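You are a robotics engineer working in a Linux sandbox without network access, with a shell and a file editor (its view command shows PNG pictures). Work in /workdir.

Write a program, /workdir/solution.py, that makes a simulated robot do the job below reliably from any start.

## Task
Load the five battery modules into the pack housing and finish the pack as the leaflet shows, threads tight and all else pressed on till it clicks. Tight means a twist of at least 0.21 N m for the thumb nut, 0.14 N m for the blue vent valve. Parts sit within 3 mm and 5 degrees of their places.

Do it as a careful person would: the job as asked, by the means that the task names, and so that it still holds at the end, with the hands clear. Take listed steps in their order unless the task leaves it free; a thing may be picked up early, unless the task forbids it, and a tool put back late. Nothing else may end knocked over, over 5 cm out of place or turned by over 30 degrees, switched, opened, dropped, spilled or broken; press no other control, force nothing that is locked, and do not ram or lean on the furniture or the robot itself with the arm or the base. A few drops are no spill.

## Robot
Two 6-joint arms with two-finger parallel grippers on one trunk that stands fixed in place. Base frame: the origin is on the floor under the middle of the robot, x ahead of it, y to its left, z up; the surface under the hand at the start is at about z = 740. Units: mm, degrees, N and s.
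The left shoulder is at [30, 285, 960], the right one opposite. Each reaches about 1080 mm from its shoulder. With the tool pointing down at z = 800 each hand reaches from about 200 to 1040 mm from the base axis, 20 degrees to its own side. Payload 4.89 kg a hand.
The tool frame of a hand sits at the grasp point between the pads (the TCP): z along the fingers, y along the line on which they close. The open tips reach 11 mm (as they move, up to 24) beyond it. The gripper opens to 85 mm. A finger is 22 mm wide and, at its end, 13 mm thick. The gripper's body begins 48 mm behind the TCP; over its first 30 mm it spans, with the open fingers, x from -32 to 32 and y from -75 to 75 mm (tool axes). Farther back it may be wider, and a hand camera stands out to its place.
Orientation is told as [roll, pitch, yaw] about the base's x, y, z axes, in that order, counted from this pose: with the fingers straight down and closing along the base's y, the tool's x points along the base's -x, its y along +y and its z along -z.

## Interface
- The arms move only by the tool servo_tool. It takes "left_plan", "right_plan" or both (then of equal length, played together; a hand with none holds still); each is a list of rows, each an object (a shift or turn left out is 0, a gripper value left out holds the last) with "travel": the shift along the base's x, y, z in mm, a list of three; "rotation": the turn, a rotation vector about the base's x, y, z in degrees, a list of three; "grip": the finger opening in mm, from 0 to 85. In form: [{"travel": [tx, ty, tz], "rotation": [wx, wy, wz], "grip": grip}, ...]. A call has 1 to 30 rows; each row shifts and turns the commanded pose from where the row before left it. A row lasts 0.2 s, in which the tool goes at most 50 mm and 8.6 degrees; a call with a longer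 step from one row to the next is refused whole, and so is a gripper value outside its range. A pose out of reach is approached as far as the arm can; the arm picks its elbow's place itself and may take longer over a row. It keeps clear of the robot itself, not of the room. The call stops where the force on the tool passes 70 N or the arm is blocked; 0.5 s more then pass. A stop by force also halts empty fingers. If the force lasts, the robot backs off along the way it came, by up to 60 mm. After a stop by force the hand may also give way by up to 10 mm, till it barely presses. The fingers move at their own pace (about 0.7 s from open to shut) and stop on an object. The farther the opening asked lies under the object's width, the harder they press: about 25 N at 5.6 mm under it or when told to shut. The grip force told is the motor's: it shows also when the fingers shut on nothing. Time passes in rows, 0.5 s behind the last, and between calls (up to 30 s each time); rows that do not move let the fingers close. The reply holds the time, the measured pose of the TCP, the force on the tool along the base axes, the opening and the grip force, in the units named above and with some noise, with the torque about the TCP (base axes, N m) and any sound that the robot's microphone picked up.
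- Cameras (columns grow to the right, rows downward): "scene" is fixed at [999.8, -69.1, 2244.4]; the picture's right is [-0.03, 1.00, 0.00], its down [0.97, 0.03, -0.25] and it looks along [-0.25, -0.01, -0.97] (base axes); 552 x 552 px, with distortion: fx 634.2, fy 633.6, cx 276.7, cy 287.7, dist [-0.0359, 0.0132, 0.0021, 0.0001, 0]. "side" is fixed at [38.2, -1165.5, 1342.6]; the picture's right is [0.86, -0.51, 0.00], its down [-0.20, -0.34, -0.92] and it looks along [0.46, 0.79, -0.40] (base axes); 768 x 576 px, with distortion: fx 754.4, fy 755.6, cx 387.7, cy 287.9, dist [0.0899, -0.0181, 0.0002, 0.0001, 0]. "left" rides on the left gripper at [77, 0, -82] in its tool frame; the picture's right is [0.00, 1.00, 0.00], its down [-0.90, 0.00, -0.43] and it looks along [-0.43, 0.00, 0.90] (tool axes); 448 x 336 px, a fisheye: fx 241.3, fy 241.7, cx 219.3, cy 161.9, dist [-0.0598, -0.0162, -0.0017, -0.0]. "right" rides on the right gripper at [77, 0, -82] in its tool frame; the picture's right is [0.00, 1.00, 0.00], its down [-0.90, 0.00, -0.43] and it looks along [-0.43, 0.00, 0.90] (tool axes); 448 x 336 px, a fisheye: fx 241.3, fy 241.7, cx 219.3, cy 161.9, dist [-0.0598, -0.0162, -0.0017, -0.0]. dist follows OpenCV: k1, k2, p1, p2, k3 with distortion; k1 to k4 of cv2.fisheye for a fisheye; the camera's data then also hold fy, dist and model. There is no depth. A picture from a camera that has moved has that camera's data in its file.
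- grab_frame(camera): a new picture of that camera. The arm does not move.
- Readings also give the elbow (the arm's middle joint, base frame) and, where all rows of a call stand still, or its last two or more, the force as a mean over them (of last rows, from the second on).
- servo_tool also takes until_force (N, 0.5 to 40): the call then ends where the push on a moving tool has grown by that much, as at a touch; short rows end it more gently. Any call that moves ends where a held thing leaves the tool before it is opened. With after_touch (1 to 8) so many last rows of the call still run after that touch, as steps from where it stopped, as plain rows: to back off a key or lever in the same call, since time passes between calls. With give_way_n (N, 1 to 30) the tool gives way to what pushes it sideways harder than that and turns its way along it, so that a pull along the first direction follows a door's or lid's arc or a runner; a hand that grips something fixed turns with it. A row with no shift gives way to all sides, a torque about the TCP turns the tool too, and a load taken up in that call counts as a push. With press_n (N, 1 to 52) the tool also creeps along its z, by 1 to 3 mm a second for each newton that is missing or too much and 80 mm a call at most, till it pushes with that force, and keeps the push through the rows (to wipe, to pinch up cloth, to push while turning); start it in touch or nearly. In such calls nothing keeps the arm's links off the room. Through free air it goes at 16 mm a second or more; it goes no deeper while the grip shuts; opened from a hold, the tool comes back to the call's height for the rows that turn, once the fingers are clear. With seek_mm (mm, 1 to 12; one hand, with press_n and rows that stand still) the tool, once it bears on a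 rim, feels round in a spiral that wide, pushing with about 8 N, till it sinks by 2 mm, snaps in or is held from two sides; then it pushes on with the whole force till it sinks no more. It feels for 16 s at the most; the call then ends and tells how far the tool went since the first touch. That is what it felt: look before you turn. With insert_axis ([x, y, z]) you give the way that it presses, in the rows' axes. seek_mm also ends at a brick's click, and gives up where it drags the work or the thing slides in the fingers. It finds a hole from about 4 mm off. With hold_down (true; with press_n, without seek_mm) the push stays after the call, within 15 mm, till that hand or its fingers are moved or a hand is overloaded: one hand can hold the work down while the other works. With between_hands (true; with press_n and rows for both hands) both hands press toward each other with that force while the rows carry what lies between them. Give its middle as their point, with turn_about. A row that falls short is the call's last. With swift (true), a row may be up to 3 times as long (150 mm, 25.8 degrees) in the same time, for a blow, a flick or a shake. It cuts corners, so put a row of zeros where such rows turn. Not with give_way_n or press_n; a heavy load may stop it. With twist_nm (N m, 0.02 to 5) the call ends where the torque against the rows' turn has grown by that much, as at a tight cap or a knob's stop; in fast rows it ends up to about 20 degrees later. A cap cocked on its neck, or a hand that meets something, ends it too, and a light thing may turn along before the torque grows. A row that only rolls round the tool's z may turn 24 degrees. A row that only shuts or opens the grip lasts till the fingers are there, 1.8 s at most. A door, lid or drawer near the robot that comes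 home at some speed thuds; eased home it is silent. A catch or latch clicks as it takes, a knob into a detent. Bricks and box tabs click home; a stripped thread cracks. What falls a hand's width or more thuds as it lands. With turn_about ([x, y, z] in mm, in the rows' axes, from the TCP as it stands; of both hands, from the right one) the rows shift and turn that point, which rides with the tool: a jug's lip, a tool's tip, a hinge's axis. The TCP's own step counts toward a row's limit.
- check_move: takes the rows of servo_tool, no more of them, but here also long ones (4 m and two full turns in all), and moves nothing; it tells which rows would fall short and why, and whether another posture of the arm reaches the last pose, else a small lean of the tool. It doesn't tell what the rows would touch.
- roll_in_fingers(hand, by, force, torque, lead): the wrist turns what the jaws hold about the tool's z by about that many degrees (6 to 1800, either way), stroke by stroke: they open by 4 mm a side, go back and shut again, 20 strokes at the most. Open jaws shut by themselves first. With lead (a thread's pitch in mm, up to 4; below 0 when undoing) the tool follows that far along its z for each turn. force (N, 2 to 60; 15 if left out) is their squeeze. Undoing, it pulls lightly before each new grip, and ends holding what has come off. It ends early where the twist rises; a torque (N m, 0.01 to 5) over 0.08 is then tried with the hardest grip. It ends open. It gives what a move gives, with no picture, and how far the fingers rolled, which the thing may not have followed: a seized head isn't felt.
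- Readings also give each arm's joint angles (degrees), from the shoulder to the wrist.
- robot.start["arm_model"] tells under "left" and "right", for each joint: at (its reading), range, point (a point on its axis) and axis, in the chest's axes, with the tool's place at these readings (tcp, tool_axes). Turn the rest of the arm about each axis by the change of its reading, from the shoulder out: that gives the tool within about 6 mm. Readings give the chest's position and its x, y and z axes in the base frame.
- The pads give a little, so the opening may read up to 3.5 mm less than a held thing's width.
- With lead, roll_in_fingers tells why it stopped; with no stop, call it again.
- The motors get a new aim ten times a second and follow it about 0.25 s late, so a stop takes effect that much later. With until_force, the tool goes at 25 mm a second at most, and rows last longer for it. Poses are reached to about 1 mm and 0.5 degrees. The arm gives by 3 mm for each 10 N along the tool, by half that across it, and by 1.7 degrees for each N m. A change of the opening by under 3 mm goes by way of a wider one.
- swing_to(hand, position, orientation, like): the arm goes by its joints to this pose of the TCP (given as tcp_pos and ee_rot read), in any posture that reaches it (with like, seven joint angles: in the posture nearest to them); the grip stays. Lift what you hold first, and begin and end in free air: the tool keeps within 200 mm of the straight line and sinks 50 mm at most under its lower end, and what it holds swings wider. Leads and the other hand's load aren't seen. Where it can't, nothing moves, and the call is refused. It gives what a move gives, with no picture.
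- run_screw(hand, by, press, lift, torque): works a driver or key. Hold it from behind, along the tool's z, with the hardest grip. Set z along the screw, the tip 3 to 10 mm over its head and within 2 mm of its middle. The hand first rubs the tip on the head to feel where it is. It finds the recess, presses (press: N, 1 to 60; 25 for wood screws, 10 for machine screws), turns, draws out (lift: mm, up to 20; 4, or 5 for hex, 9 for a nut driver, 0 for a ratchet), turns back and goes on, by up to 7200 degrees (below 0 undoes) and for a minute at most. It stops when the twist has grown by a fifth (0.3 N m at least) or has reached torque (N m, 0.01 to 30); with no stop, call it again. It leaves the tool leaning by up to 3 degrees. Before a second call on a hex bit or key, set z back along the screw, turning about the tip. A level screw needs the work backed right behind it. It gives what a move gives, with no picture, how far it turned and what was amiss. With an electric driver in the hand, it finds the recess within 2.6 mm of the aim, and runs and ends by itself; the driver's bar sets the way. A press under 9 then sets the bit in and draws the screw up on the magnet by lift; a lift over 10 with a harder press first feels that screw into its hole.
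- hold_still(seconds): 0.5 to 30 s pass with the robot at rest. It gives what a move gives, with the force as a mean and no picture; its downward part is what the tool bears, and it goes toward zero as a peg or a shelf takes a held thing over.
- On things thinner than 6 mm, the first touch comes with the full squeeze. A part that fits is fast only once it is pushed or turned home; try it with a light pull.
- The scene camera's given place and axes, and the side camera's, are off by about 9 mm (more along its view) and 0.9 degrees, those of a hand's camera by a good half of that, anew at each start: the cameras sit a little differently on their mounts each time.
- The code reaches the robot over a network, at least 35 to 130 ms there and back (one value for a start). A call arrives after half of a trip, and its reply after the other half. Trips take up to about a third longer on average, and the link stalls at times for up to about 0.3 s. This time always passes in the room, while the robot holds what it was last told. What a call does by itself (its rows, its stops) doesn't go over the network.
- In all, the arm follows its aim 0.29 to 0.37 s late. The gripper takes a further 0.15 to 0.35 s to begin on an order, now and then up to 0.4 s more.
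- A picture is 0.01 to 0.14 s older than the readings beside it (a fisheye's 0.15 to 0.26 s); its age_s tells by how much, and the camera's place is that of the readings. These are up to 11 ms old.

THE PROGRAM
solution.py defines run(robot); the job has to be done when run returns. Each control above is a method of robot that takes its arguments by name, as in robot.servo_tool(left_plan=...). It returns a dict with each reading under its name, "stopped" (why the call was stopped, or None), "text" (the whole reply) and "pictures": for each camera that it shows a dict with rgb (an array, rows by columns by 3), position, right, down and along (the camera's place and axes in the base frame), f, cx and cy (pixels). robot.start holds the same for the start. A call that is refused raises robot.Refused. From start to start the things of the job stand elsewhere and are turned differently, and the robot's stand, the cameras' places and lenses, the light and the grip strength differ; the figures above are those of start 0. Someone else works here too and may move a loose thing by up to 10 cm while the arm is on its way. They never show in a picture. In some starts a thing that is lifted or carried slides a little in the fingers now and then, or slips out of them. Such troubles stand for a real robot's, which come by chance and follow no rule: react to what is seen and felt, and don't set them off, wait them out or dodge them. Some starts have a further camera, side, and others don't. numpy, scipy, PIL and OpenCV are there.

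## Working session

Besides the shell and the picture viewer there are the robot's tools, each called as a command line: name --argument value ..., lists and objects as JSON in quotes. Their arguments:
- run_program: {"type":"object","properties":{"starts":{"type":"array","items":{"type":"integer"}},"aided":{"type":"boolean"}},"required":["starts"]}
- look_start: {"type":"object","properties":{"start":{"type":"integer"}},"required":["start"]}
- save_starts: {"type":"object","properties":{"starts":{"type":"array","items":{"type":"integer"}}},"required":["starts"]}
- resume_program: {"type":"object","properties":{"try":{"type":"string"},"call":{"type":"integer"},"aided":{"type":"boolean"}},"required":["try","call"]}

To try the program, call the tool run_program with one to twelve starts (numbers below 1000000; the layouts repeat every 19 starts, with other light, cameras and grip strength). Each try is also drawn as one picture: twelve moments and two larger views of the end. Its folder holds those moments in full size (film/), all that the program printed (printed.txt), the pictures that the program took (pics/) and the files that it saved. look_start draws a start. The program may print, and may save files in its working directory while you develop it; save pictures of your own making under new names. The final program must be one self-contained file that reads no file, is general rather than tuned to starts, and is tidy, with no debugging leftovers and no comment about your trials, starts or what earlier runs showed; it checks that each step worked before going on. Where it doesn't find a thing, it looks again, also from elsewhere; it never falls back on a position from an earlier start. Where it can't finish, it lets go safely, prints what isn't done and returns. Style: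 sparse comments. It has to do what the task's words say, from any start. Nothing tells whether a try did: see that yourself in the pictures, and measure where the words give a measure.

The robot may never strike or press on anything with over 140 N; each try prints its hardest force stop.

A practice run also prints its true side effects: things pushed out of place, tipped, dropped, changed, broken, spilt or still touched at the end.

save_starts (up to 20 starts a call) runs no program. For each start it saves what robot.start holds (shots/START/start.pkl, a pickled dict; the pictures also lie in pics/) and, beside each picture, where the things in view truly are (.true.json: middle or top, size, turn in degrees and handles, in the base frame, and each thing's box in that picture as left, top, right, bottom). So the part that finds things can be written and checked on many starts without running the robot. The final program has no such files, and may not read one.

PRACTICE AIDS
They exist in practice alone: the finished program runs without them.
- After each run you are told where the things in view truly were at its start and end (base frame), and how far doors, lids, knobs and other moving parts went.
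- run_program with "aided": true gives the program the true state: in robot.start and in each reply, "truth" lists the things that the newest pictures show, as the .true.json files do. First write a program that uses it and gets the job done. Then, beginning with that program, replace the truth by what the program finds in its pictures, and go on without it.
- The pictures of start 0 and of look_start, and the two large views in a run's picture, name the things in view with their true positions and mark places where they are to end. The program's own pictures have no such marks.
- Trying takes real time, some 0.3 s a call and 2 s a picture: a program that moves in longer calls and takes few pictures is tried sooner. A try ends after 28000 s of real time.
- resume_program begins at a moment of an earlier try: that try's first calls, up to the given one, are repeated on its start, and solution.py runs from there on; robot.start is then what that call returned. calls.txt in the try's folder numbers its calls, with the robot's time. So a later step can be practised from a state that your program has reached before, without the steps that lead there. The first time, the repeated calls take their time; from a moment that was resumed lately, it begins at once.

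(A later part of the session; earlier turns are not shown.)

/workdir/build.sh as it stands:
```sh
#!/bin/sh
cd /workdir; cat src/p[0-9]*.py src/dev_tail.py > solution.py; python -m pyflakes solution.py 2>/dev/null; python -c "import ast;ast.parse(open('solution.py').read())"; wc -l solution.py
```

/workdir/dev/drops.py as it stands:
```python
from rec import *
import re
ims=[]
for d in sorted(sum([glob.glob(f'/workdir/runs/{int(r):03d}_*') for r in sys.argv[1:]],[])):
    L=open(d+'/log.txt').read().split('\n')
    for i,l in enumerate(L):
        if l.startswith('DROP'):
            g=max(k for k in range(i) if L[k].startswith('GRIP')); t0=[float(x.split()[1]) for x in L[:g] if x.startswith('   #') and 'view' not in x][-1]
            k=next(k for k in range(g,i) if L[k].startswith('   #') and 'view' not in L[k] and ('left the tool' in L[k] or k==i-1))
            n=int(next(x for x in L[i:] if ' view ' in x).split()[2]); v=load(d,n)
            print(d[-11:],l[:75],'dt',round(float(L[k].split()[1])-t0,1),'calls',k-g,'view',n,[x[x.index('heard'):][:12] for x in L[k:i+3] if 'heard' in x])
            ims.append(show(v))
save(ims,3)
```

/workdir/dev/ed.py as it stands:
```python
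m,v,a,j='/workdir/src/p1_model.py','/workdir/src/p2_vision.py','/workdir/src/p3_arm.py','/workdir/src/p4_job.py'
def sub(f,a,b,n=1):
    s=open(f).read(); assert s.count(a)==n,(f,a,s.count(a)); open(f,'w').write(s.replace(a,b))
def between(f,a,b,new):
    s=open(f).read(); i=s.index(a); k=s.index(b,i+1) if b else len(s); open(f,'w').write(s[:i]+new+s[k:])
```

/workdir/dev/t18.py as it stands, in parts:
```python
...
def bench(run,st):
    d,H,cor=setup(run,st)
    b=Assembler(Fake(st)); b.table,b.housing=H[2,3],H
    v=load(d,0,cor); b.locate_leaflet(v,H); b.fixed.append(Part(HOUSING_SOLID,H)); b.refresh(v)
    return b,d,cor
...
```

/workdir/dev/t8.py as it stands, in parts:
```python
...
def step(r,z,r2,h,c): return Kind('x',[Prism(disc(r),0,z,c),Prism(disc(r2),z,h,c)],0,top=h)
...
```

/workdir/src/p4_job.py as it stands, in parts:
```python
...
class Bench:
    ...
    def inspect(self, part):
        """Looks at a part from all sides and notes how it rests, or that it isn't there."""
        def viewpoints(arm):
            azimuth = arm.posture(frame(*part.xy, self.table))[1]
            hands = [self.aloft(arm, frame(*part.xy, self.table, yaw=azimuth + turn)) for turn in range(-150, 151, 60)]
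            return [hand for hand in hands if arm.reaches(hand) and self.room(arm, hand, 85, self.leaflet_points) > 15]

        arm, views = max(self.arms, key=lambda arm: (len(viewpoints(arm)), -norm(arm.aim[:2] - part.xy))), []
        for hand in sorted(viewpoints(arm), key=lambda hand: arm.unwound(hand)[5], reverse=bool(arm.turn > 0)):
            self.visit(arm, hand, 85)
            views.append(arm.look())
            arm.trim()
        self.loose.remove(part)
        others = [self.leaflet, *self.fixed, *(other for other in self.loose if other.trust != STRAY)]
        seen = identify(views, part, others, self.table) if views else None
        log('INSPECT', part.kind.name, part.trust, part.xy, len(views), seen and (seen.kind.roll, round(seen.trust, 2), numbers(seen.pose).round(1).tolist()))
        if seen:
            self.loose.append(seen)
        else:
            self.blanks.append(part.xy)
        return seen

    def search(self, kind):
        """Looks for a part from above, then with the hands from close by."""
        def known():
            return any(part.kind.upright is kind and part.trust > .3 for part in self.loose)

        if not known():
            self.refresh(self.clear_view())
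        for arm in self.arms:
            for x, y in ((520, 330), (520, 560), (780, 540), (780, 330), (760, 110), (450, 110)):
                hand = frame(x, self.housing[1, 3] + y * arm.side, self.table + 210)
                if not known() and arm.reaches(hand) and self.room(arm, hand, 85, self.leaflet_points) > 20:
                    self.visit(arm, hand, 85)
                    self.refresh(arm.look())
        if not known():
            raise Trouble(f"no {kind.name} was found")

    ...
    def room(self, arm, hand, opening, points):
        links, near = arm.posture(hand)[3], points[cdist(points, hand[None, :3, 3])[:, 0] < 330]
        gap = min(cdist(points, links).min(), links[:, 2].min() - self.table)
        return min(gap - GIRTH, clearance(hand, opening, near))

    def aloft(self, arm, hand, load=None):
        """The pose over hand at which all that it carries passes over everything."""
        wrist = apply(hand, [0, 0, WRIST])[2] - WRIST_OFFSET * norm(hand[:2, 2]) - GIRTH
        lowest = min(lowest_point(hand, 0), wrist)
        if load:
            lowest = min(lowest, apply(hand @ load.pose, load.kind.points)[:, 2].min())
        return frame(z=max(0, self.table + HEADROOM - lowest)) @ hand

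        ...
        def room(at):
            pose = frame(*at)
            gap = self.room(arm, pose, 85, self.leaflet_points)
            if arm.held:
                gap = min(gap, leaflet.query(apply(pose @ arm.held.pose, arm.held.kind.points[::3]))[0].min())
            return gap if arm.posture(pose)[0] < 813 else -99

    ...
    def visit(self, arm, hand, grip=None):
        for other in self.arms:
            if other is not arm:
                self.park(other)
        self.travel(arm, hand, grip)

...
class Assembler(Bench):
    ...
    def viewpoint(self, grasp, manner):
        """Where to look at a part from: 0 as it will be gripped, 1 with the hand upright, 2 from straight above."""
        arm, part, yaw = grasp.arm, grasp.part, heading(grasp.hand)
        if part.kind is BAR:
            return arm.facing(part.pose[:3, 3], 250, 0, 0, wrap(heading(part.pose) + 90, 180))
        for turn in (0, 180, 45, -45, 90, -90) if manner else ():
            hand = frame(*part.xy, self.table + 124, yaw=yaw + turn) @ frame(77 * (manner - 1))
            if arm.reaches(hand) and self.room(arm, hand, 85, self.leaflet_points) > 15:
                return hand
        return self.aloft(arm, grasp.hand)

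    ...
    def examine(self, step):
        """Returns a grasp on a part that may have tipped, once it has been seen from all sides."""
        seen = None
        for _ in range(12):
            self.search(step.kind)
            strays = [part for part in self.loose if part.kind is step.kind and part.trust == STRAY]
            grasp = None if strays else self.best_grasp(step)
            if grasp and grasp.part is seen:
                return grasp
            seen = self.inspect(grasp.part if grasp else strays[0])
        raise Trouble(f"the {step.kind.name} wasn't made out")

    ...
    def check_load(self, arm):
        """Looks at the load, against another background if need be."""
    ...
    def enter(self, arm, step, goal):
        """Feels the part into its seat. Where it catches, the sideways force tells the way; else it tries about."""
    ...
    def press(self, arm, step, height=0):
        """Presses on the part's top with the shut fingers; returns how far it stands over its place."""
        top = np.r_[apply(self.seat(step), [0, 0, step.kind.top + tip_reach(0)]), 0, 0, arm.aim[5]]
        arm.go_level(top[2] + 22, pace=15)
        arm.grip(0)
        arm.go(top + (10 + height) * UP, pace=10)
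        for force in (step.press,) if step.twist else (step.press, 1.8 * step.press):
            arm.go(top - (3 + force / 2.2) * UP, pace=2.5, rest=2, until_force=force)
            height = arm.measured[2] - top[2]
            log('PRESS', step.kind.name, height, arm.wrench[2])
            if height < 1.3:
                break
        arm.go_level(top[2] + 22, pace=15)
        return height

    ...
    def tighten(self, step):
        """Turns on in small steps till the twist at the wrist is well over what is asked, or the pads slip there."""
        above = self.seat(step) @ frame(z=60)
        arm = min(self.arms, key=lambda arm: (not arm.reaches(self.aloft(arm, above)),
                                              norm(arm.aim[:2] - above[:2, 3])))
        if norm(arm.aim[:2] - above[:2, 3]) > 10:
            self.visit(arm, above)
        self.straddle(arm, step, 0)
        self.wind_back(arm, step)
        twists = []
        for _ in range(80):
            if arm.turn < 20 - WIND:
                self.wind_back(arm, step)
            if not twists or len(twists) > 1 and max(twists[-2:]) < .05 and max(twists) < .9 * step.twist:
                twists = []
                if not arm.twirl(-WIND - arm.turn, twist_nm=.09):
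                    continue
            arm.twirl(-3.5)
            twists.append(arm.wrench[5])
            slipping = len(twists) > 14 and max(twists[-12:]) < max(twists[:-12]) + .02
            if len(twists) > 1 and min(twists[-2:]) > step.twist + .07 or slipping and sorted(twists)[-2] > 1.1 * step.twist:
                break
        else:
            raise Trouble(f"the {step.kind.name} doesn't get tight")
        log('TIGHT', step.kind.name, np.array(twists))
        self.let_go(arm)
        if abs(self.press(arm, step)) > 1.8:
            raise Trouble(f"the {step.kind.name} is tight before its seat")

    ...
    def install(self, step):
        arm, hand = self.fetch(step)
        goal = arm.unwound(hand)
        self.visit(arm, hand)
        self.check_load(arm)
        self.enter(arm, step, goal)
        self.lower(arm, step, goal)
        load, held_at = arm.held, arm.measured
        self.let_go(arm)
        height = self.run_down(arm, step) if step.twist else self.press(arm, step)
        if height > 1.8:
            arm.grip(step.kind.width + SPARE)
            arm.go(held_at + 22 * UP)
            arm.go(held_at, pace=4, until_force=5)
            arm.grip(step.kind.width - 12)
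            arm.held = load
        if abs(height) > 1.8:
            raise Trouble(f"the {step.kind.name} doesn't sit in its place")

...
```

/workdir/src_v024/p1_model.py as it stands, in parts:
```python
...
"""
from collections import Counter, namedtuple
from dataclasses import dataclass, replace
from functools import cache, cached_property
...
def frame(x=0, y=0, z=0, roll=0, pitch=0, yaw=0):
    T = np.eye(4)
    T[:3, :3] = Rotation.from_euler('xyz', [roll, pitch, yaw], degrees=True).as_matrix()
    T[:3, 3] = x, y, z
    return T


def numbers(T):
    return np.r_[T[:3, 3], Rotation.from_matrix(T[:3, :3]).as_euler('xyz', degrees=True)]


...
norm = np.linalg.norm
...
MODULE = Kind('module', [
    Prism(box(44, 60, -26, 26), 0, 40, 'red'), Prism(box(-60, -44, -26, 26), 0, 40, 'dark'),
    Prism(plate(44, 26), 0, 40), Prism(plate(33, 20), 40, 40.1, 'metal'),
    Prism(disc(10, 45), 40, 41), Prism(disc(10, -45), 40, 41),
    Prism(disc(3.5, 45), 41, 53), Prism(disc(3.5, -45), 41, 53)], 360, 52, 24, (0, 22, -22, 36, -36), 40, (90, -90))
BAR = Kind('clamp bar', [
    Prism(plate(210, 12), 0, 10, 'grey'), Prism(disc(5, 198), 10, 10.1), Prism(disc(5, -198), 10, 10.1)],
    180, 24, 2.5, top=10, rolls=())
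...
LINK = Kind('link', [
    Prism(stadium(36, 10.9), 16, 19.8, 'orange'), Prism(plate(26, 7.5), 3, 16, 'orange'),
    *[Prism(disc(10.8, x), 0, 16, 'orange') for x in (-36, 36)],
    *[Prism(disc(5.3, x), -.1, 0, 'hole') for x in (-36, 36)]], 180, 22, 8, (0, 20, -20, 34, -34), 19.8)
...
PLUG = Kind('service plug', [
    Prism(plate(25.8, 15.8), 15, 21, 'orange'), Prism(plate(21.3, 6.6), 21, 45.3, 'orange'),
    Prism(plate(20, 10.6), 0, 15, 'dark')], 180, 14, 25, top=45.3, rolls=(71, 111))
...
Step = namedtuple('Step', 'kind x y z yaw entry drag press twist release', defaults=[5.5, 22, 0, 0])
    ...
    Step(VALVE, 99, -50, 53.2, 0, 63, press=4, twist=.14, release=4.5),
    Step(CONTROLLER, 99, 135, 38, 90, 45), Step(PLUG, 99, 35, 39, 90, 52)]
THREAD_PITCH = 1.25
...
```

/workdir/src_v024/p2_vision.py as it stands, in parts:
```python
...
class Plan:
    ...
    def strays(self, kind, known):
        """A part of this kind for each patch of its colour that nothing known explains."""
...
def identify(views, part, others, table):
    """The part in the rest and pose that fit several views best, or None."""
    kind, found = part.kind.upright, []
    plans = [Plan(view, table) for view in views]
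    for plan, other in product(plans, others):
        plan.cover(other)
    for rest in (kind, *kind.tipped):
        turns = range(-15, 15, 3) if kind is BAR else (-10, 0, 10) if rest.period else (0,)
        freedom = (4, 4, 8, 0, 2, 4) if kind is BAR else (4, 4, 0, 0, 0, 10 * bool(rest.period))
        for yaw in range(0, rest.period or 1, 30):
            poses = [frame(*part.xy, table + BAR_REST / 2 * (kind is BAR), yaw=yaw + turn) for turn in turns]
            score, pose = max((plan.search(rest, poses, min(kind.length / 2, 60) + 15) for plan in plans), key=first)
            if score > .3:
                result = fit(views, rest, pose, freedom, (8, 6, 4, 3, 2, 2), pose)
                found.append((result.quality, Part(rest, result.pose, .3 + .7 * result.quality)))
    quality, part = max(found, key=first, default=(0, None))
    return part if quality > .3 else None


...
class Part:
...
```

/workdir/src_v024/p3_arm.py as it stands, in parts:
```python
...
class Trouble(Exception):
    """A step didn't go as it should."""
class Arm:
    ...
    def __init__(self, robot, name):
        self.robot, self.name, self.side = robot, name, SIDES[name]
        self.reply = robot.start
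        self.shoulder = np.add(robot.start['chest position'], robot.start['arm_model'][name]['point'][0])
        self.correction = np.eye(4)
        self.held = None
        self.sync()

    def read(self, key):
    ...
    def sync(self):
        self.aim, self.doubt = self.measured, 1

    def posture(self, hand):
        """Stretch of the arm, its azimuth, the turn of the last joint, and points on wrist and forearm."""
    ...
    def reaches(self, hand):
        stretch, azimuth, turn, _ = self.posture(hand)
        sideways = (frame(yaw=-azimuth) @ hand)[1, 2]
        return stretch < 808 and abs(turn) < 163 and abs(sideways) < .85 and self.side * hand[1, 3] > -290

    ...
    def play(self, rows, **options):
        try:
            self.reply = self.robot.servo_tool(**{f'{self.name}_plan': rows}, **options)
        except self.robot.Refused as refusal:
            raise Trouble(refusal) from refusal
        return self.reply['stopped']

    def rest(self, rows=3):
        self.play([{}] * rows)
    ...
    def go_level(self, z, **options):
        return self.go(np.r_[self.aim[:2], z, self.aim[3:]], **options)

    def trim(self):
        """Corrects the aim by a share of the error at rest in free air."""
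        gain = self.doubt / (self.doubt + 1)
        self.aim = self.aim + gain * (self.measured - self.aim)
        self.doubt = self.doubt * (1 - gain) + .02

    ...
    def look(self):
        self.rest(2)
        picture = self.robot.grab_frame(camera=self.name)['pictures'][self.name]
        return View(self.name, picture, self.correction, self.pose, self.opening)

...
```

```bash
cd /workdir; cat > /tmp/e1.py <<'EOF'
import sys; sys.path.insert(0,'/workdir/dev')
from ed import *
sub(j,"""            slipping = len(twists) > 14 and max(twists[-12:]) < max(twists[:-12]) + .02
            if len(twists) > 1 and min(twists[-2:]) > step.twist + .07 or slipping and sorted(twists)[-2] > 1.1 * step.twist:
                break
""","""            firm = len(twists) > 1 and min(twists[-2:]) > 1.33 * step.twist or twists[-1] > 2 * step.twist
            slipping = len(twists) > 14 and max(twists[-12:]) < max(twists[:-12]) + .02
            if firm or slipping and sorted(twists)[-2] > 1.1 * step.twist:
                break
""")
sub(j,"""            if height < 1.3:
                break
        arm.go_level(top[2] + 22, pace=15)
""","""            if height < 1.3 and (arm.clicked or step.kind in (MODULE, BAR)):
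                break
        arm.go_level(top[2] + 22, pace=15)
""")
sub(j,"""        self.check_load(arm)
        self.enter(arm, step, goal)
""","""        self.check_load(arm)
        arm.clicked = False
        self.enter(arm, step, goal)
""")
sub(a,"""        self.held = None
        self.sync()
""","""        self.held, self.clicked = None, False
        self.sync()
""")
sub(a,"""            raise Trouble(refusal) from refusal
""","""            raise Trouble(refusal) from refusal
        for sound in re.findall(r'\\b(snap|pop)\\b', self.reply['text']):
            self.clicked = sound == 'snap'
""")
sub(m,"from collections import Counter, namedtuple\n","import re\nfrom collections import Counter, namedtuple\n")
sub(m,"Step(PLUG, 99, 35, 39, 90, 52)","Step(PLUG, 99, 35, 39, 90, 51)")
sub(j,"""        seen = None
        for _ in range(12):
""","""        part = seen = None
        for _ in range(12):
""")
sub(j,"""            if grasp and grasp.part is seen:
                return grasp
            seen = self.inspect(grasp.part if grasp else strays[0])
""","""            if grasp and grasp.part is seen and norm(seen.xy - part.xy) < 15 + seen.kind.length / 8:
                return grasp
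            part = grasp.part if grasp else strays[0]
            seen = self.inspect(part)
""")
sub(v,"return part if quality > .3 else None","return part if quality > .35 else None")
EOF
python /tmp/e1.py; ./build.sh; grep -h "^INSPECT" runs/02[34]_*/log.txt | cut -c1-150; python dev/drops.py 2>&1 | tail -30
```

```text
1594 solution.py
INSPECT service plug 0.35 [839.33, -404.94] 6 (111, np.float64(0.9), [833.8, -405.1, 740.1, 0.0, 0.0, -10.5])
INSPECT service plug 0.9 [833.77, -405.11] 6 (111, np.float64(0.88), [833.7, -405.3, 740.1, 0.0, 0.0, -10.4])
INSPECT service plug 0.6 [810.0, -340.0] 6 (111, np.float64(0.88), [809.8, -339.8, 740.1, 0.0, 0.0, -40.6])
INSPECT service plug 0.6 [810.0, -320.0] 6 (0, np.float64(0.96), [809.4, -319.8, 740.1, 0.0, 0.0, 19.5])
INSPECT service plug 0.96 [809.44, -319.82] 6 (0, np.float64(0.95), [788.5, -378.3, 740.1, 0.0, 0.0, 22.9])
INSPECT controller 0.35 [652.0, 514.54] 6 (0, np.float64(0.84), [650.3, 517.1, 740.1, 0.0, 0.0, 124.6])
INSPECT module 0.35 [715.71, 429.84] 6 (0, np.float64(0.86), [736.3, 474.6, 740.1, 0.0, 0.0, -113.3])
INSPECT black pole cover 0.35 [788.74, 391.56] 6 (90, np.float64(0.85), [788.0, 392.7, 740.1, 0.0, 0.0, -96.4])
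INSPECT black pole cover 0.85 [788.01, 392.73] 6 (90, np.float64(0.86), [787.9, 392.7, 740.1, 0.0, 0.0, -96.7])
INSPECT black pole cover 0.6 [770.0, 360.0] 6 (90, np.float64(0.85), [768.3, 362.2, 740.1, 0.0, 0.0, -97.2])
INSPECT black pole cover 0.6 [770.0, 340.0] 6 (0, np.float64(0.98), [769.5, 340.1, 740.1, 0.0, 0.0, 0.0])
INSPECT thumb nut 0.35 [674.85, 392.05] 6 (180, np.float64(0.73), [672.5, 393.8, 740.1, 0.0, 0.0, 0.0])
INSPECT thumb nut 0.73 [672.47, 393.77] 6 (180, np.float64(0.72), [672.5, 393.7, 740.1, 0.0, 0.0, 0.0])
INSPECT thumb nut 0.6 [770.0, 240.0] 6 (180, np.float64(0.81), [769.7, 240.2, 740.1, 0.0, 0.0, 0.0])
INSPECT thumb nut 0.6 [770.0, 220.0] 6 (90, np.float64(0.74), [769.7, 220.4, 740.1, 0.0, 0.0, -120.0])
INSPECT thumb nut 0.6 [810.0, 260.0] 6 (0, np.float64(0.89), [810.6, 260.3, 740.1, 0.0, 0.0, 0.0])
INSPECT link 0.35 [640.22, -479.15] 6 (90, np.float64(0.78), [640.7, -484.3, 740.1, 0.0, 0.0, 140.5])
INSPECT link 0.78 [640.71, -484.28] 6 (90, np.float64(0.78), [640.8, -484.3, 740.1, 0.0, 0.0, 140.5])
INSPECT link 0.78 [640.77, -484.28] 6 (90, np.float64(0.78), [640.2, -484.8, 740.1, 0.0, 0.0, 141.1])
INSPECT link 0.6 [690.0, -200.0] 6 (0, np.float64(0.93), [691.0, -199.2, 740.1, 0.0, 0.0, 50.2])
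INSPECT vent valve 0.35 [662.92, -412.3] 6 (90, np.float64(0.82), [664.2, -414.7, 740.1, 0.0, 0.0, -122.8])
INSPECT vent valve 0.82 [664.22, -414.66] 6 (90, np.float64(0.82), [664.0, -414.7, 740.1, 0.0, 0.0, -122.0])
INSPECT vent valve 0.6 [650.0, -380.0] 6 (0, np.float64(0.97), [649.5, -380.4, 740.1, 0.0, 0.0, 0.0])
INSPECT red pole cover 0.35 [745.6, 393.96] 6 (180, np.float64(0.78), [745.0, 395.0, 740.1, 0.0, 0.0, 0.0])
INSPECT red pole cover 0.78 [744.97, 394.96] 6 (180, np.float64(0.78), [745.0, 394.9, 740.1, 0.0, 0.0, 0.0])
INSPECT red pole cover 0.6 [790.0, 280.0] 6 (90, np.float64(0.82), [791.6, 280.7, 740.1, 0.0, 0.0, 105.4])
INSPECT red pole cover 0.6 [790.0, 280.0] 6 (0, np.float64(0.95), [790.2, 279.4, 740.1, 0.0, 0.0, 0.0])
INSPECT service plug 0.35 [555.53, -365.49] 6 (111, np.float64(0.87), [558.4, -364.6, 740.5, 0.0, 0.0, 123.9])
INSPECT service plug 0.87 [558.41, -364.61] 6 (111, np.float64(0.88), [558.5, -364.6, 740.5, 0.0, 0.0, 123.8])
INSPECT service plug 0.6 [610.0, -380.0] 6 (111, np.float64(0.86), [610.2, -380.3, 740.5, 0.0, 0.0, -86.2])
INSPECT service plug 0.6 [610.0, -380.0] 6 (0, np.float64(0.98), [610.1, -379.1, 740.5, 0.0, 0.0, 33.4])
INSPECT controller 0.35 [630.39, 319.72] 6 (90, np.float64(0.6), [628.0, 319.9, 740.5, 0.0, 0.0, -82.4])
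INSPECT controller 0.6 [628.04, 319.85] 6 (90, np.float64(0.63), [627.8, 319.8, 740.5, 0.0, 0.0, -82.3])
INSPECT controller 0.6 [870.0, 380.0] 6 (90, np.float64(0.66), [870.3, 380.2, 740.5, 0.0, 0.0, -82.4])
INSPECT controller 0.6 [890.0, 440.0] 6 (0, np.float64(0.77), [889.9, 439.9, 740.5, 0.0, 0.0, 7.5])
INSPECT module 0.35 [676.45, 569.56] 6 (-90, np.float64(0.84), [619.0, 571.7, 740.5, 0.0, 0.0, -4.7])
INSPECT module 0.84 [618.99, 571.7] 6 (-90, np.float64(0.85), [619.4, 571.7, 740.5, 0.0, 0.0, -4.8])
INSPECT module 0.6 [910.0, -220.0] 6 (0, np.float64(0.82), [909.3, -219.7, 740.5, 0.0, 0.0, -128.7])
INSPECT black pole cover 0.35 [539.96, 562.98] 6 (90, np.float64(0.88), [540.9, 565.1, 740.5, 0.0, 0.0, -32.5])
INSPECT black pole cover 0.88 [540.85, 565.05] 6 (90, np.float64(0.89), [540.9, 565.1, 740.5, 0.0, 0.0, -32.6])
INSPECT black pole cover 0.6 [610.0, 340.0] 6 (0, np.float64(0.99), [611.2, 340.0, 740.5, 0.0, 0.0, 0.0])
INSPECT thumb nut 0.35 [554.34, 466.28] 6 (180, np.float64(0.8), [554.5, 468.3, 740.5, 0.0, 0.0, 0.0])
INSPECT thumb nut 0.8 [554.46, 468.32] 6 (180, np.float64(0.74), [554.4, 468.4, 740.5, 0.0, 0.0, 0.0])
INSPECT thumb nut 0.6 [610.0, 500.0] 6 (90, np.float64(0.68), [610.5, 499.4, 740.5, 0.0, 0.0, -15.2])
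INSPECT thumb nut 0.6 [610.0, 480.0] 6 (0, np.float64(0.86), [610.2, 479.9, 740.5, 0.0, 0.0, 0.0])
INSPECT vent valve 0.35 [827.53, -506.32] 6 (90, np.float64(0.85), [830.6, -517.4, 740.5, 0.0, 0.0, -161.9])
INSPECT vent valve 0.85 [830.6, -517.43] 6 (90, np.float64(0.82), [830.7, -517.4, 740.5, 0.0, 0.0, -160.8])
INSPECT vent valve 0.6 [790.0, -340.0] 6 (0, np.float64(1.0), [789.5, -340.3, 740.5, 0.0, 0.0, 0.0])
INSPECT red pole cover 0.35 [696.98, 354.57] 6 (180, np.float64(0.77), [697.1, 354.9, 740.5, 0.0, 0.0, 0.0])
INSPECT red pole cover 0.77 [697.13, 354.88] 6 (180, np.float64(0.78), [697.0, 354.7, 740.5, 0.0, 0.0, 0.0])
INSPECT red pole cover 0.6 [830.0, 460.0] 6 (180, np.float64(0.77), [829.7, 460.3, 740.5, 0.0, 0.0, 0.0])
INSPECT red pole cover 0.35 [891.19, 442.2] 6 (90, np.float64(0.81), [893.6, 444.4, 740.5, 0.0, 0.0, 137.5])
INSPECT red pole cover 0.6 [830.0, 460.0] 6 (0, np.float64(0.94), [829.4, 458.2, 740.5, 0.0, 0.0, 0.0])
INSPECT service plug 0.35 [719.44, -491.96] 6 (0, np.float64(0.9), [719.0, -490.0, 740.2, 0.0, 0.0, 12.2])
INSPECT controller 0.35 [746.8, 431.62] 6 (0, np.float64(0.83), [750.5, 433.8, 740.2, 0.0, 0.0, -150.1])
INSPECT black pole cover 0.35 [558.73, 394.07] 6 None
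INSPECT black pole cover 0.35 [651.32, -514.09] 6 (0, np.float64(0.94), [652.7, -516.2, 740.2, 0.0, 0.0, 0.0])
INSPECT thumb nut 0.35 [606.41, 372.76] 6 None
INSPECT thumb nut 0.35 [678.44, 403.26] 6 (180, np.float64(0.68), [679.2, 404.0, 740.2, 0.0, 0.0, 0.0])
INSPECT thumb nut 0.68 [679.15, 404.05] 6 (180, np.float64(0.72), [679.2, 404.1, 740.2, 0.0, 0.0, 0.0])
INSPECT thumb nut 0.6 [670.0, 420.0] 6 (90, np.float64(0.67), [670.0, 418.4, 740.2, 0.0, 0.0, -93.2])
INSPECT vent valve 0.35 [688.39, -348.8] 6 (180, np.float64(0.77), [690.7, -351.7, 740.2, 0.0, 0.0, 0.0])
INSPECT vent valve 0.77 [690.69, -351.66] 6 (180, np.float64(0.75), [690.5, -351.7, 740.2, 0.0, 0.0, 0.0])
INSPECT vent valve 0.6 [810.0, -340.0] 6 (180, np.float64(0.83), [807.0, -345.6, 740.2, 0.0, 0.0, 0.0])
INSPECT vent valve 0.6 [850.0, -340.0] 6 (90, np.float64(0.8), [849.1, -341.0, 740.2, 0.0, 0.0, 118.6])
INSPECT vent valve 0.6 [810.0, -520.0] 6 (0, np.float64(0.98), [809.5, -520.3, 740.2, 0.0, 0.0, 0.0])
INSPECT red pole cover 0.35 [651.1, 346.62] 6 None
INSPECT red pole cover 0.35 [749.2, 338.43] 6 (0, np.float64(0.87), [749.5, 338.7, 740.2, 0.0, 0.0, 0.0])
INSPECT thumb nut 0.66 [824.85, 36.77] 6 (90, np.float64(0.52), [817.6, 83.9, 740.3, 0.0, 0.0, 123.4])
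INSPECT thumb nut 0.61 [898.33, 183.43] 6 (0, np.float64(0.84), [899.6, 184.5, 740.3, 0.0, 0.0, 0.0])
INSPECT thumb nut 0.52 [817.6, 83.89] 6 (0, np.float64(0.83), [815.0, 88.0, 740.3, 0.0, 0.0, 0.0])
INSPECT module 0.78 [808.23, 428.06] 6 (0, np.float64(0.82), [739.6, 457.5, 740.2, 0.0, 0.0, -6.8])
INSPECT module 0.48 [587.02, -331.98] 6 (0, np.float64(0.85), [587.0, -331.7, 740.2, 0.0, 0.0, 90.1])
INSPECT module 0.65 [599.56, 359.69] 6 None
INSPECT module 0.63 [513.3, -383.79] 6 (0, np.float64(0.86), [512.2, -386.1, 740.6, 0.0, 0.0, -3.8])
INSPECT module 0.62 [535.7, -296.21] 6 (0, np.float64(0.85), [535.1, -298.6, 740.6, 0.0, 0.0, -10.5])
INSPECT module 0.6 [435.04, 275.29] 6 (0, np.float64(0.8), [436.1, 275.1, 740.6, 0.0, 0.0, -2.2])
INSPECT module 0.8 [436.07, 275.14] 6 (0, np.float64(0.81), [436.0, 275.2, 740.6, 0.0, 0.0, -2.1])
INSPECT module 0.35 [504.23, 450.84] 6 (0, np.float64(0.87), [461.1, 415.9, 740.6, 0.0, 0.0, 69.7])
INSPECT module 0.35 [605.14, 513.86] 6 (0, np.float64(0.85), [603.9, 451.1, 740.6, 0.0, 0.0, 88.5])
INSPECT controller 0.6 [670.0, 200.0] 6 (0, np.float64(0.83), [670.7, 199.5, 740.6, 0.0, 0.0, 89.8])
INSPECT module 0.86 [621.87, 328.32] 6 (0, np.float64(0.94), [623.5, 327.9, 740.3, 0.0, 0.0, -83.3])
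INSPECT module 0.84 [697.39, -398.63] 6 (0, np.float64(0.89), [698.6, -398.7, 740.3, 0.0, 0.0, -3.4])
INSPECT module 0.83 [876.81, -287.59] 6 (0, np.float64(0.84), [877.3, -286.4, 740.3, 0.0, 0.0, -173.5])
INSPECT module 0.72 [813.19, 505.37] 6 (0, np.float64(0.89), [812.7, 504.6, 740.3, 0.0, 0.0, -67.3])
INSPECT module 0.51 [517.07, 350.08] 6 (0, np.float64(0.85), [517.0, 415.4, 740.3, 0.0, 0.0, -104.0])
INSPECT link 0.35 [579.84, -297.75] 6 (180, np.float64(0.88), [579.8, -301.4, 740.3, 0.0, 0.0, -25.5])
INSPECT link 0.66 [568.18, -403.41] 6 (0, np.float64(0.93), [569.0, -402.9, 740.3, 0.0, 0.0, 92.6])
INSPECT link 0.69 [818.52, -451.58] 6 (0, np.float64(0.91), [819.5, -450.1, 740.3, 0.0, 0.0, 96.1])
INSPECT link 0.92 [885.55, -35.7] 0 None
INSPECT link 0.88 [579.82, -301.42] 6 (180, np.float64(0.87), [579.7, -301.2, 740.3, 0.0, 0.0, -25.6])
INSPECT link 0.6 [830.0, -20.0] 6 (0, np.float64(0.98), [884.8, -35.5, 740.3, 0.0, 0.0, 73.9])
INSPECT link 0.35 [829.83, -18.9] 6 (90, np.float64(0.7), [831.5, -20.2, 740.3, 0.0, 0.0, -98.3])
INSPECT link 0.6 [770.0, 180.0] 6 (0, np.float64(0.9), [769.8, 179.3, 740.3, 0.0, 0.0, 80.8])
INSPECT module 0.35 [464.3, -434.08] 6 (0, np.float64(0.85), [468.2, -372.7, 740.4, 0.0, 0.0, -94.5])
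INSPECT module 0.79 [548.88, -366.45] 6 (0, np.float64(0.85), [548.0, -366.1, 740.4, 0.0, 0.0, -91.1])
INSPECT module 0.41 [575.91, 299.36] 6 (0, np.float64(0.88), [575.9, 299.5, 740.4, 0.0, 0.0, -90.3])
INSPECT module 0.35 [577.24, 249.93] 6 (0, np.float64(0.86), [575.9, 299.7, 740.4, 0.0, 0.0, -90.2])
INSPECT module 0.6 [530.0, 260.0] 6 (0, np.float64(0.82), [529.2, 260.8, 740.4, 0.0, 0.0, -180.0])
INSPECT module 0.6 [530.0, 260.0] 6 (0, np.float64(0.78), [530.0, 260.6, 740.4, 0.0, 0.0, -179.8])
INSPECT black pole cover 0.35 [797.38, -157.89] 6 (90, np.float64(0.89), [798.7, -158.0, 740.4, 0.0, 0.0, 90.7])
INSPECT black pole cover 0.6 [790.0, -140.0] 6 (0, np.float64(0.96), [790.8, -138.8, 740.4, 0.0, 0.0, 0.0])
INSPECT controller 0.35 [802.74, 332.36] 6 (0, np.float64(0.79), [805.6, 334.1, 740.4, 0.0, 0.0, 72.3])
INSPECT link 0.83 [450.7, -317.13] 6 (0, np.float64(0.95), [503.9, -397.7, 740.6, 0.0, 0.0, 63.5])
INSPECT link 0.68 [693.98, -398.63] 6 (0, np.float64(0.94), [693.9, -398.6, 740.6, 0.0, 0.0, -24.9])
INSPECT link 0.54 [772.88, -285.33] 6 (0, np.float64(0.94), [772.2, -285.7, 740.6, 0.0, 0.0, 92.6])
INSPECT link 0.58 [757.68, -485.45] 6 (0, np.float64(0.94), [756.5, -485.7, 740.6, 0.0, 0.0, 19.8])
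INSPECT service plug 0.6 [710.0, 60.0] 6 (0, np.float64(0.9), [710.8, 60.6, 740.6, 0.0, 0.0, 89.9])
INSPECT controller 0.6 [810.0, 260.0] 6 (0, np.float64(0.88), [810.8, 260.9, 740.3, 0.0, 0.0, 89.6])
INSPECT coolant cap 0.35 [854.22, 40.78] 6 (90, np.float64(0.89), [854.8, 40.2, 740.2, 0.0, 0.0, -130.4])
INSPECT coolant cap 0.6 [870.0, 40.0] 6 (90, np.float64(0.89), [870.5, 41.0, 740.2, 0.0, 0.0, 109.2])
INSPECT coolant cap 0.6 [870.0, 40.0] 6 (0, np.float64(0.95), [869.6, 40.5, 740.2, 0.0, 0.0, 0.0])
Traceback (most recent call last):
  File "/workdir/dev/drops.py", line 13, in <module>
    save(ims,3)
    ~~~~^^^^^^^
  File "/workdir/dev/rec.py", line 22, in save
    def save(ims,n,name='a'): cv2.imwrite(f'/workdir/pics/{name}.png',tile(ims,n))
                                                                      ~~~~^^^^^^^
  File "/workdir/dev/rec.py", line 21, in tile
    return np.vstack([np.hstack(ims[i:i+n]) for i in range(0,len(ims),n)])
           ~~~~~~~~~^^^^^^^^^^^^^^^^^^^^^^^^^^^^^^^^^^^^^^^^^^^^^^^^^^^^^^
ValueError: need at least one array to concatenate
```

```bash
cd /workdir; cat > /tmp/e2.py <<'EOF'
import sys; sys.path.insert(0,'/workdir/dev')
from ed import *
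between(j,"        def viewpoints(arm):","        self.loose.remove(part)\n        others","""        def viewpoints(arm):
            azimuth, hands = arm.posture(frame(*part.xy, self.table))[1], {}
            for back, turn in product((0, 25, 50, 80), range(-150, 151, 60)):
                hand = self.aloft(arm, frame(*part.xy - [back, 0], self.table, yaw=azimuth + turn))
                if self.can_look(arm, hand):
                    hands.setdefault(turn, (back, hand))
            merit = sum(200 - back for back, _ in hands.values()) - norm(arm.aim[:2] - part.xy) / 50
            return merit, arm, [hands[turn][1] for turn in sorted(hands, reverse=bool(arm.turn > 0))]

        _, arm, hands = max(map(viewpoints, self.arms), key=first)
        views = []
        for hand in hands:
            self.visit(arm, hand, 85)
            views.append(arm.look())
            arm.trim()
""")
sub(j,"""                if not known() and arm.reaches(hand) and self.room(arm, hand, 85, self.leaflet_points) > 20:
""","""                if not known() and self.can_look(arm, hand):
""")
sub(j,"""        if not known():
            raise Trouble(f"no {kind.name} was found")
""","""        if not known():
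            self.blanks = []
            raise Trouble(f"no {kind.name} was found")

    def can_look(self, arm, hand):
        return arm.reaches(hand) and self.room(arm, hand, 85, self.leaflet_points) > 15
""")
sub(j,"""            if arm.reaches(hand) and self.room(arm, hand, 85, self.leaflet_points) > 15:
                return hand
""","""            if self.can_look(arm, hand):
                return hand
""")
EOF
python /tmp/e2.py; ./build.sh; cat dev/t18.py; cat dev/rec.py; grep -l "885.55" runs/024*/log.txt; cat dev/ends.py
```

```text
1603 solution.py
from rec import *
def bench(run,st):
    d,H,cor=setup(run,st)
    b=Assembler(Fake(st)); b.table,b.housing=H[2,3],H
    v=load(d,0,cor); b.locate_leaflet(v,H); b.fixed.append(Part(HOUSING_SOLID,H)); b.refresh(v)
    return b,d,cor
if __name__=='__main__':
    b,d,cor=bench(22,24)
    for n in (15,16,24,25):
        v=load(d,n,cor)
        pl=Plan(v,b.table)
        for p in [b.leaflet,*b.fixed]: pl.cover(p)
        print(n,[(p.xy.round().tolist(),np.round(pl.shares(p),2).tolist(),round(v.visible(p.points).mean(),2)) for p in b.loose if p.kind is MODULE and p.xy[1]<0])
        f=b.refresh(v)
        print('  ',[(p.kind.name,p.xy.round().tolist(),round(p.trust,2),p in f) for p in b.loose if p.xy[1]<0])
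import sys,json,time,pickle,glob,os
exec(''.join(open(f).read() for f in sorted(glob.glob('/workdir/src/p[0-9]*.py'))))
np.set_printoptions(precision=2,suppress=True,linewidth=190,legacy='1.25')
NAMES={'small battery module':MODULE,'black clamp bar':BAR,'thumb nut':NUT,'orange busbar link':LINK,'red pole cover':RED_COVER,'black pole cover':BLACK_COVER,'yellow coolant cap':COOLANT_CAP}
PAL={'table':(120,90,60),'red':(0,0,255),'orange':(0,140,255),'yellow':(0,255,255),'green':(0,180,0),'blue':(255,0,0),'dark':(0,0,0),'white':(255,255,255)}
def labelimg(v):
    m=v.colours(); im=np.zeros(v.rgb.shape,np.uint8)
    for k,c in PAL.items(): im[m[k]]=c
    im[v.usable==0]=(90,0,90); return im
def show(v): return np.clip(v.rgb[...,::-1]*[1.15,1,.85],0,255).astype(np.uint8)
def overlay(v,parts,s=1,im=None):
    im=cv2.resize(show(v) if im is None else im,None,fx=s,fy=s,interpolation=cv2.INTER_CUBIC)
    for k,T in parts:
        e=k.edges(apply(inv(T),v.eye))
        if not len(e): continue
        for u in v.project(apply(T,e[:,:3])): cv2.circle(im,tuple((((u+.5)*s-.5)*16).astype(int)),8,(0,255,0),-1,16,4)
    return im
def tile(ims,n):
    ims=list(ims); ims=[cv2.resize(i,ims[0].shape[1::-1]) for i in ims]
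    while len(ims)%n: ims.append(np.zeros_like(ims[0]))
    return np.vstack([np.hstack(ims[i:i+n]) for i in range(0,len(ims),n)])
def save(ims,n,name='a'): cv2.imwrite(f'/workdir/pics/{name}.png',tile(ims,n))
def folder(run,start): return f'/workdir/runs/{run:03d}_start{start}'
def load(d,n,cor=None):
    p=pickle.load(open(f'{d}/v{n:03d}.pkl','rb')); p['rgb']=cv2.imdecode(p['rgb'],1); c=p['camera']
    C=(cor or {}).get(c,np.eye(4))
    v=View(c,p,C,frame(*p[c+'_tcp_pos'],*p[c+'_ee_rot']),p[c+'_grip_width']) if c in SIDES else View(c,p,C)
    v.p=p; return v
def loadall(d,cor=None): return [load(d,n,cor) for n in range(len(glob.glob(d+'/v*.pkl')))]
def zoom(v,kind,T,r=55,s=3.4,span=3,centre=None):
    u=v.project(apply(T,[[0,0,kind.top/2] if centre is None else centre]))[0]; M=np.array([[s,0,(r-u[0])*s],[0,s,(r-u[1])*s]])
    im=cv2.warpAffine(show(v),M,(int(2*r*s),)*2,flags=cv2.INTER_CUBIC)
    e=kind.edges(apply(inv(T),v.eye)); E=np.c_[apply(T,e[:,:3]),e[:,3:6]@T[:3,:3].T,e[:,6:9]@T[:3,:3].T,e[:,9:]]; E=E[v.visible(E[:,:3])]
    if len(E):
        px,n,seen=v.measure(E,span)
        for q in v.project(E[:,:3]): cv2.circle(im,tuple(((M@[*q,1])*16).astype(int)),16,(255,0,255),-1,16,4)
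        for q in px[seen]: cv2.circle(im,tuple(((M@[*q,1])*16).astype(int)),16,(0,255,0),-1,16,4)
    return im
def log(*a): pass
KIT={s.kind:sum(t.kind is s.kind for t in JOB) for s in JOB}
class Fake:
    def __init__(s,n): s.start=pickle.load(open(f'/workdir/shots/{n%19}/start.pkl','rb'))
def setup(run,st):
    d=folder(run,st)
    if not os.path.exists(d+'/cal.pkl'):
        V=loadall(d); n=next(i for i in range(1,99) if V[i].camera=='right'); n=next(i for i in range(n,99) if V[i].hand is None or V[i].camera=='left' or V[i].hand[2,3]<875 and abs(tilt(V[i].hand))<1 or i==n+7)
        pickle.dump(calibrate(V[:n],Plan(V[0]).find_housing()[1])[:2],open(d+'/cal.pkl','wb'))
    H,cor=pickle.load(open(d+'/cal.pkl','rb')); return d,H,cor
runs/024_start26/log.txt
from rec import *
for d in sorted(sum([glob.glob(f'/workdir/runs/{int(r):03d}_*') for r in sys.argv[1:]],[])):
    p=pickle.load(open(sorted(glob.glob(d+'/v*.pkl'))[-1],'rb'))
    print(d[-11:],p['camera'],' '.join(f"{t['name'].split()[-1][:3]}{t['centre'][2]:.0f}" +(f"/{t['tilt']}" if t['tilt']>2 else '') for t in p['truth'] or []))
```

```bash
cd /workdir/dev; cat > t30.py <<'EOF'
from t18 import *
b,d,cor=bench(24,26)
print(numbers(b.leaflet.pose))
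for arm in b.arms: arm.aim=np.r_[290,540*arm.side,1060,0,0,0]
class Stop(Exception): pass
for xy in ((885,-35),(900,0),(920,100),(930,-300),(1000,-400),(420,0),(400,600),(950,550)):
    part=Part(LINK,frame(*xy,b.table)); b.loose.append(part)
    got=[]
    b.visit=lambda arm,hand,g=None: got.append((arm.name[0],*numbers(hand)[[0,5]].round().tolist()))
    for arm in b.arms: arm.look=lambda:None; arm.trim=lambda:None
    globals()['identify']=lambda *a:None
    import rec; rec.identify=lambda *a:None
    b.inspect(part); print(xy,got)
EOF
python t30.py
```

```text
[933.59  29.53 740.25  -0.   -60.     1.58]
(885, -35) [('r', 860.0, 167.0), ('r', 860.0, 107.0), ('r', 860.0, 47.0), ('r', 860.0, -13.0), ('r', 860.0, -73.0), ('r', 860.0, -133.0)]
(900, 0) [('l', 850.0, 132.0), ('l', 850.0, 72.0), ('l', 850.0, 12.0), ('l', 850.0, -48.0), ('l', 850.0, -108.0), ('l', 850.0, -168.0)]
(920, 100) [('l', 895.0, 138.0), ('l', 895.0, 78.0), ('l', 895.0, 18.0), ('l', 895.0, -42.0), ('l', 895.0, -102.0), ('l', 895.0, -162.0)]
(930, -300) [('r', 930.0, 149.0), ('r', 930.0, 89.0), ('r', 930.0, 29.0), ('r', 930.0, -31.0), ('r', 930.0, -91.0), ('r', 930.0, -151.0)]
(1000, -400) [('r', 950.0, 143.0), ('r', 950.0, 83.0), ('r', 950.0, 23.0), ('r', 950.0, -37.0), ('r', 950.0, -97.0), ('r', 950.0, -157.0)]
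(420, 0) [('l', 420.0, 115.0), ('l', 420.0, 55.0), ('l', 420.0, -5.0), ('l', 420.0, -65.0), ('l', 420.0, -125.0), ('l', 420.0, 175.0)]
(400, 600) [('l', 400.0, -162.0), ('l', 400.0, 138.0), ('l', 400.0, 78.0), ('l', 400.0, 18.0), ('l', 400.0, -42.0), ('l', 400.0, -102.0)]
(950, 550) [('l', 950.0, 167.0), ('l', 950.0, 107.0), ('l', 950.0, 47.0), ('l', 950.0, -13.0), ('l', 950.0, -73.0), ('l', 950.0, -133.0)]
```

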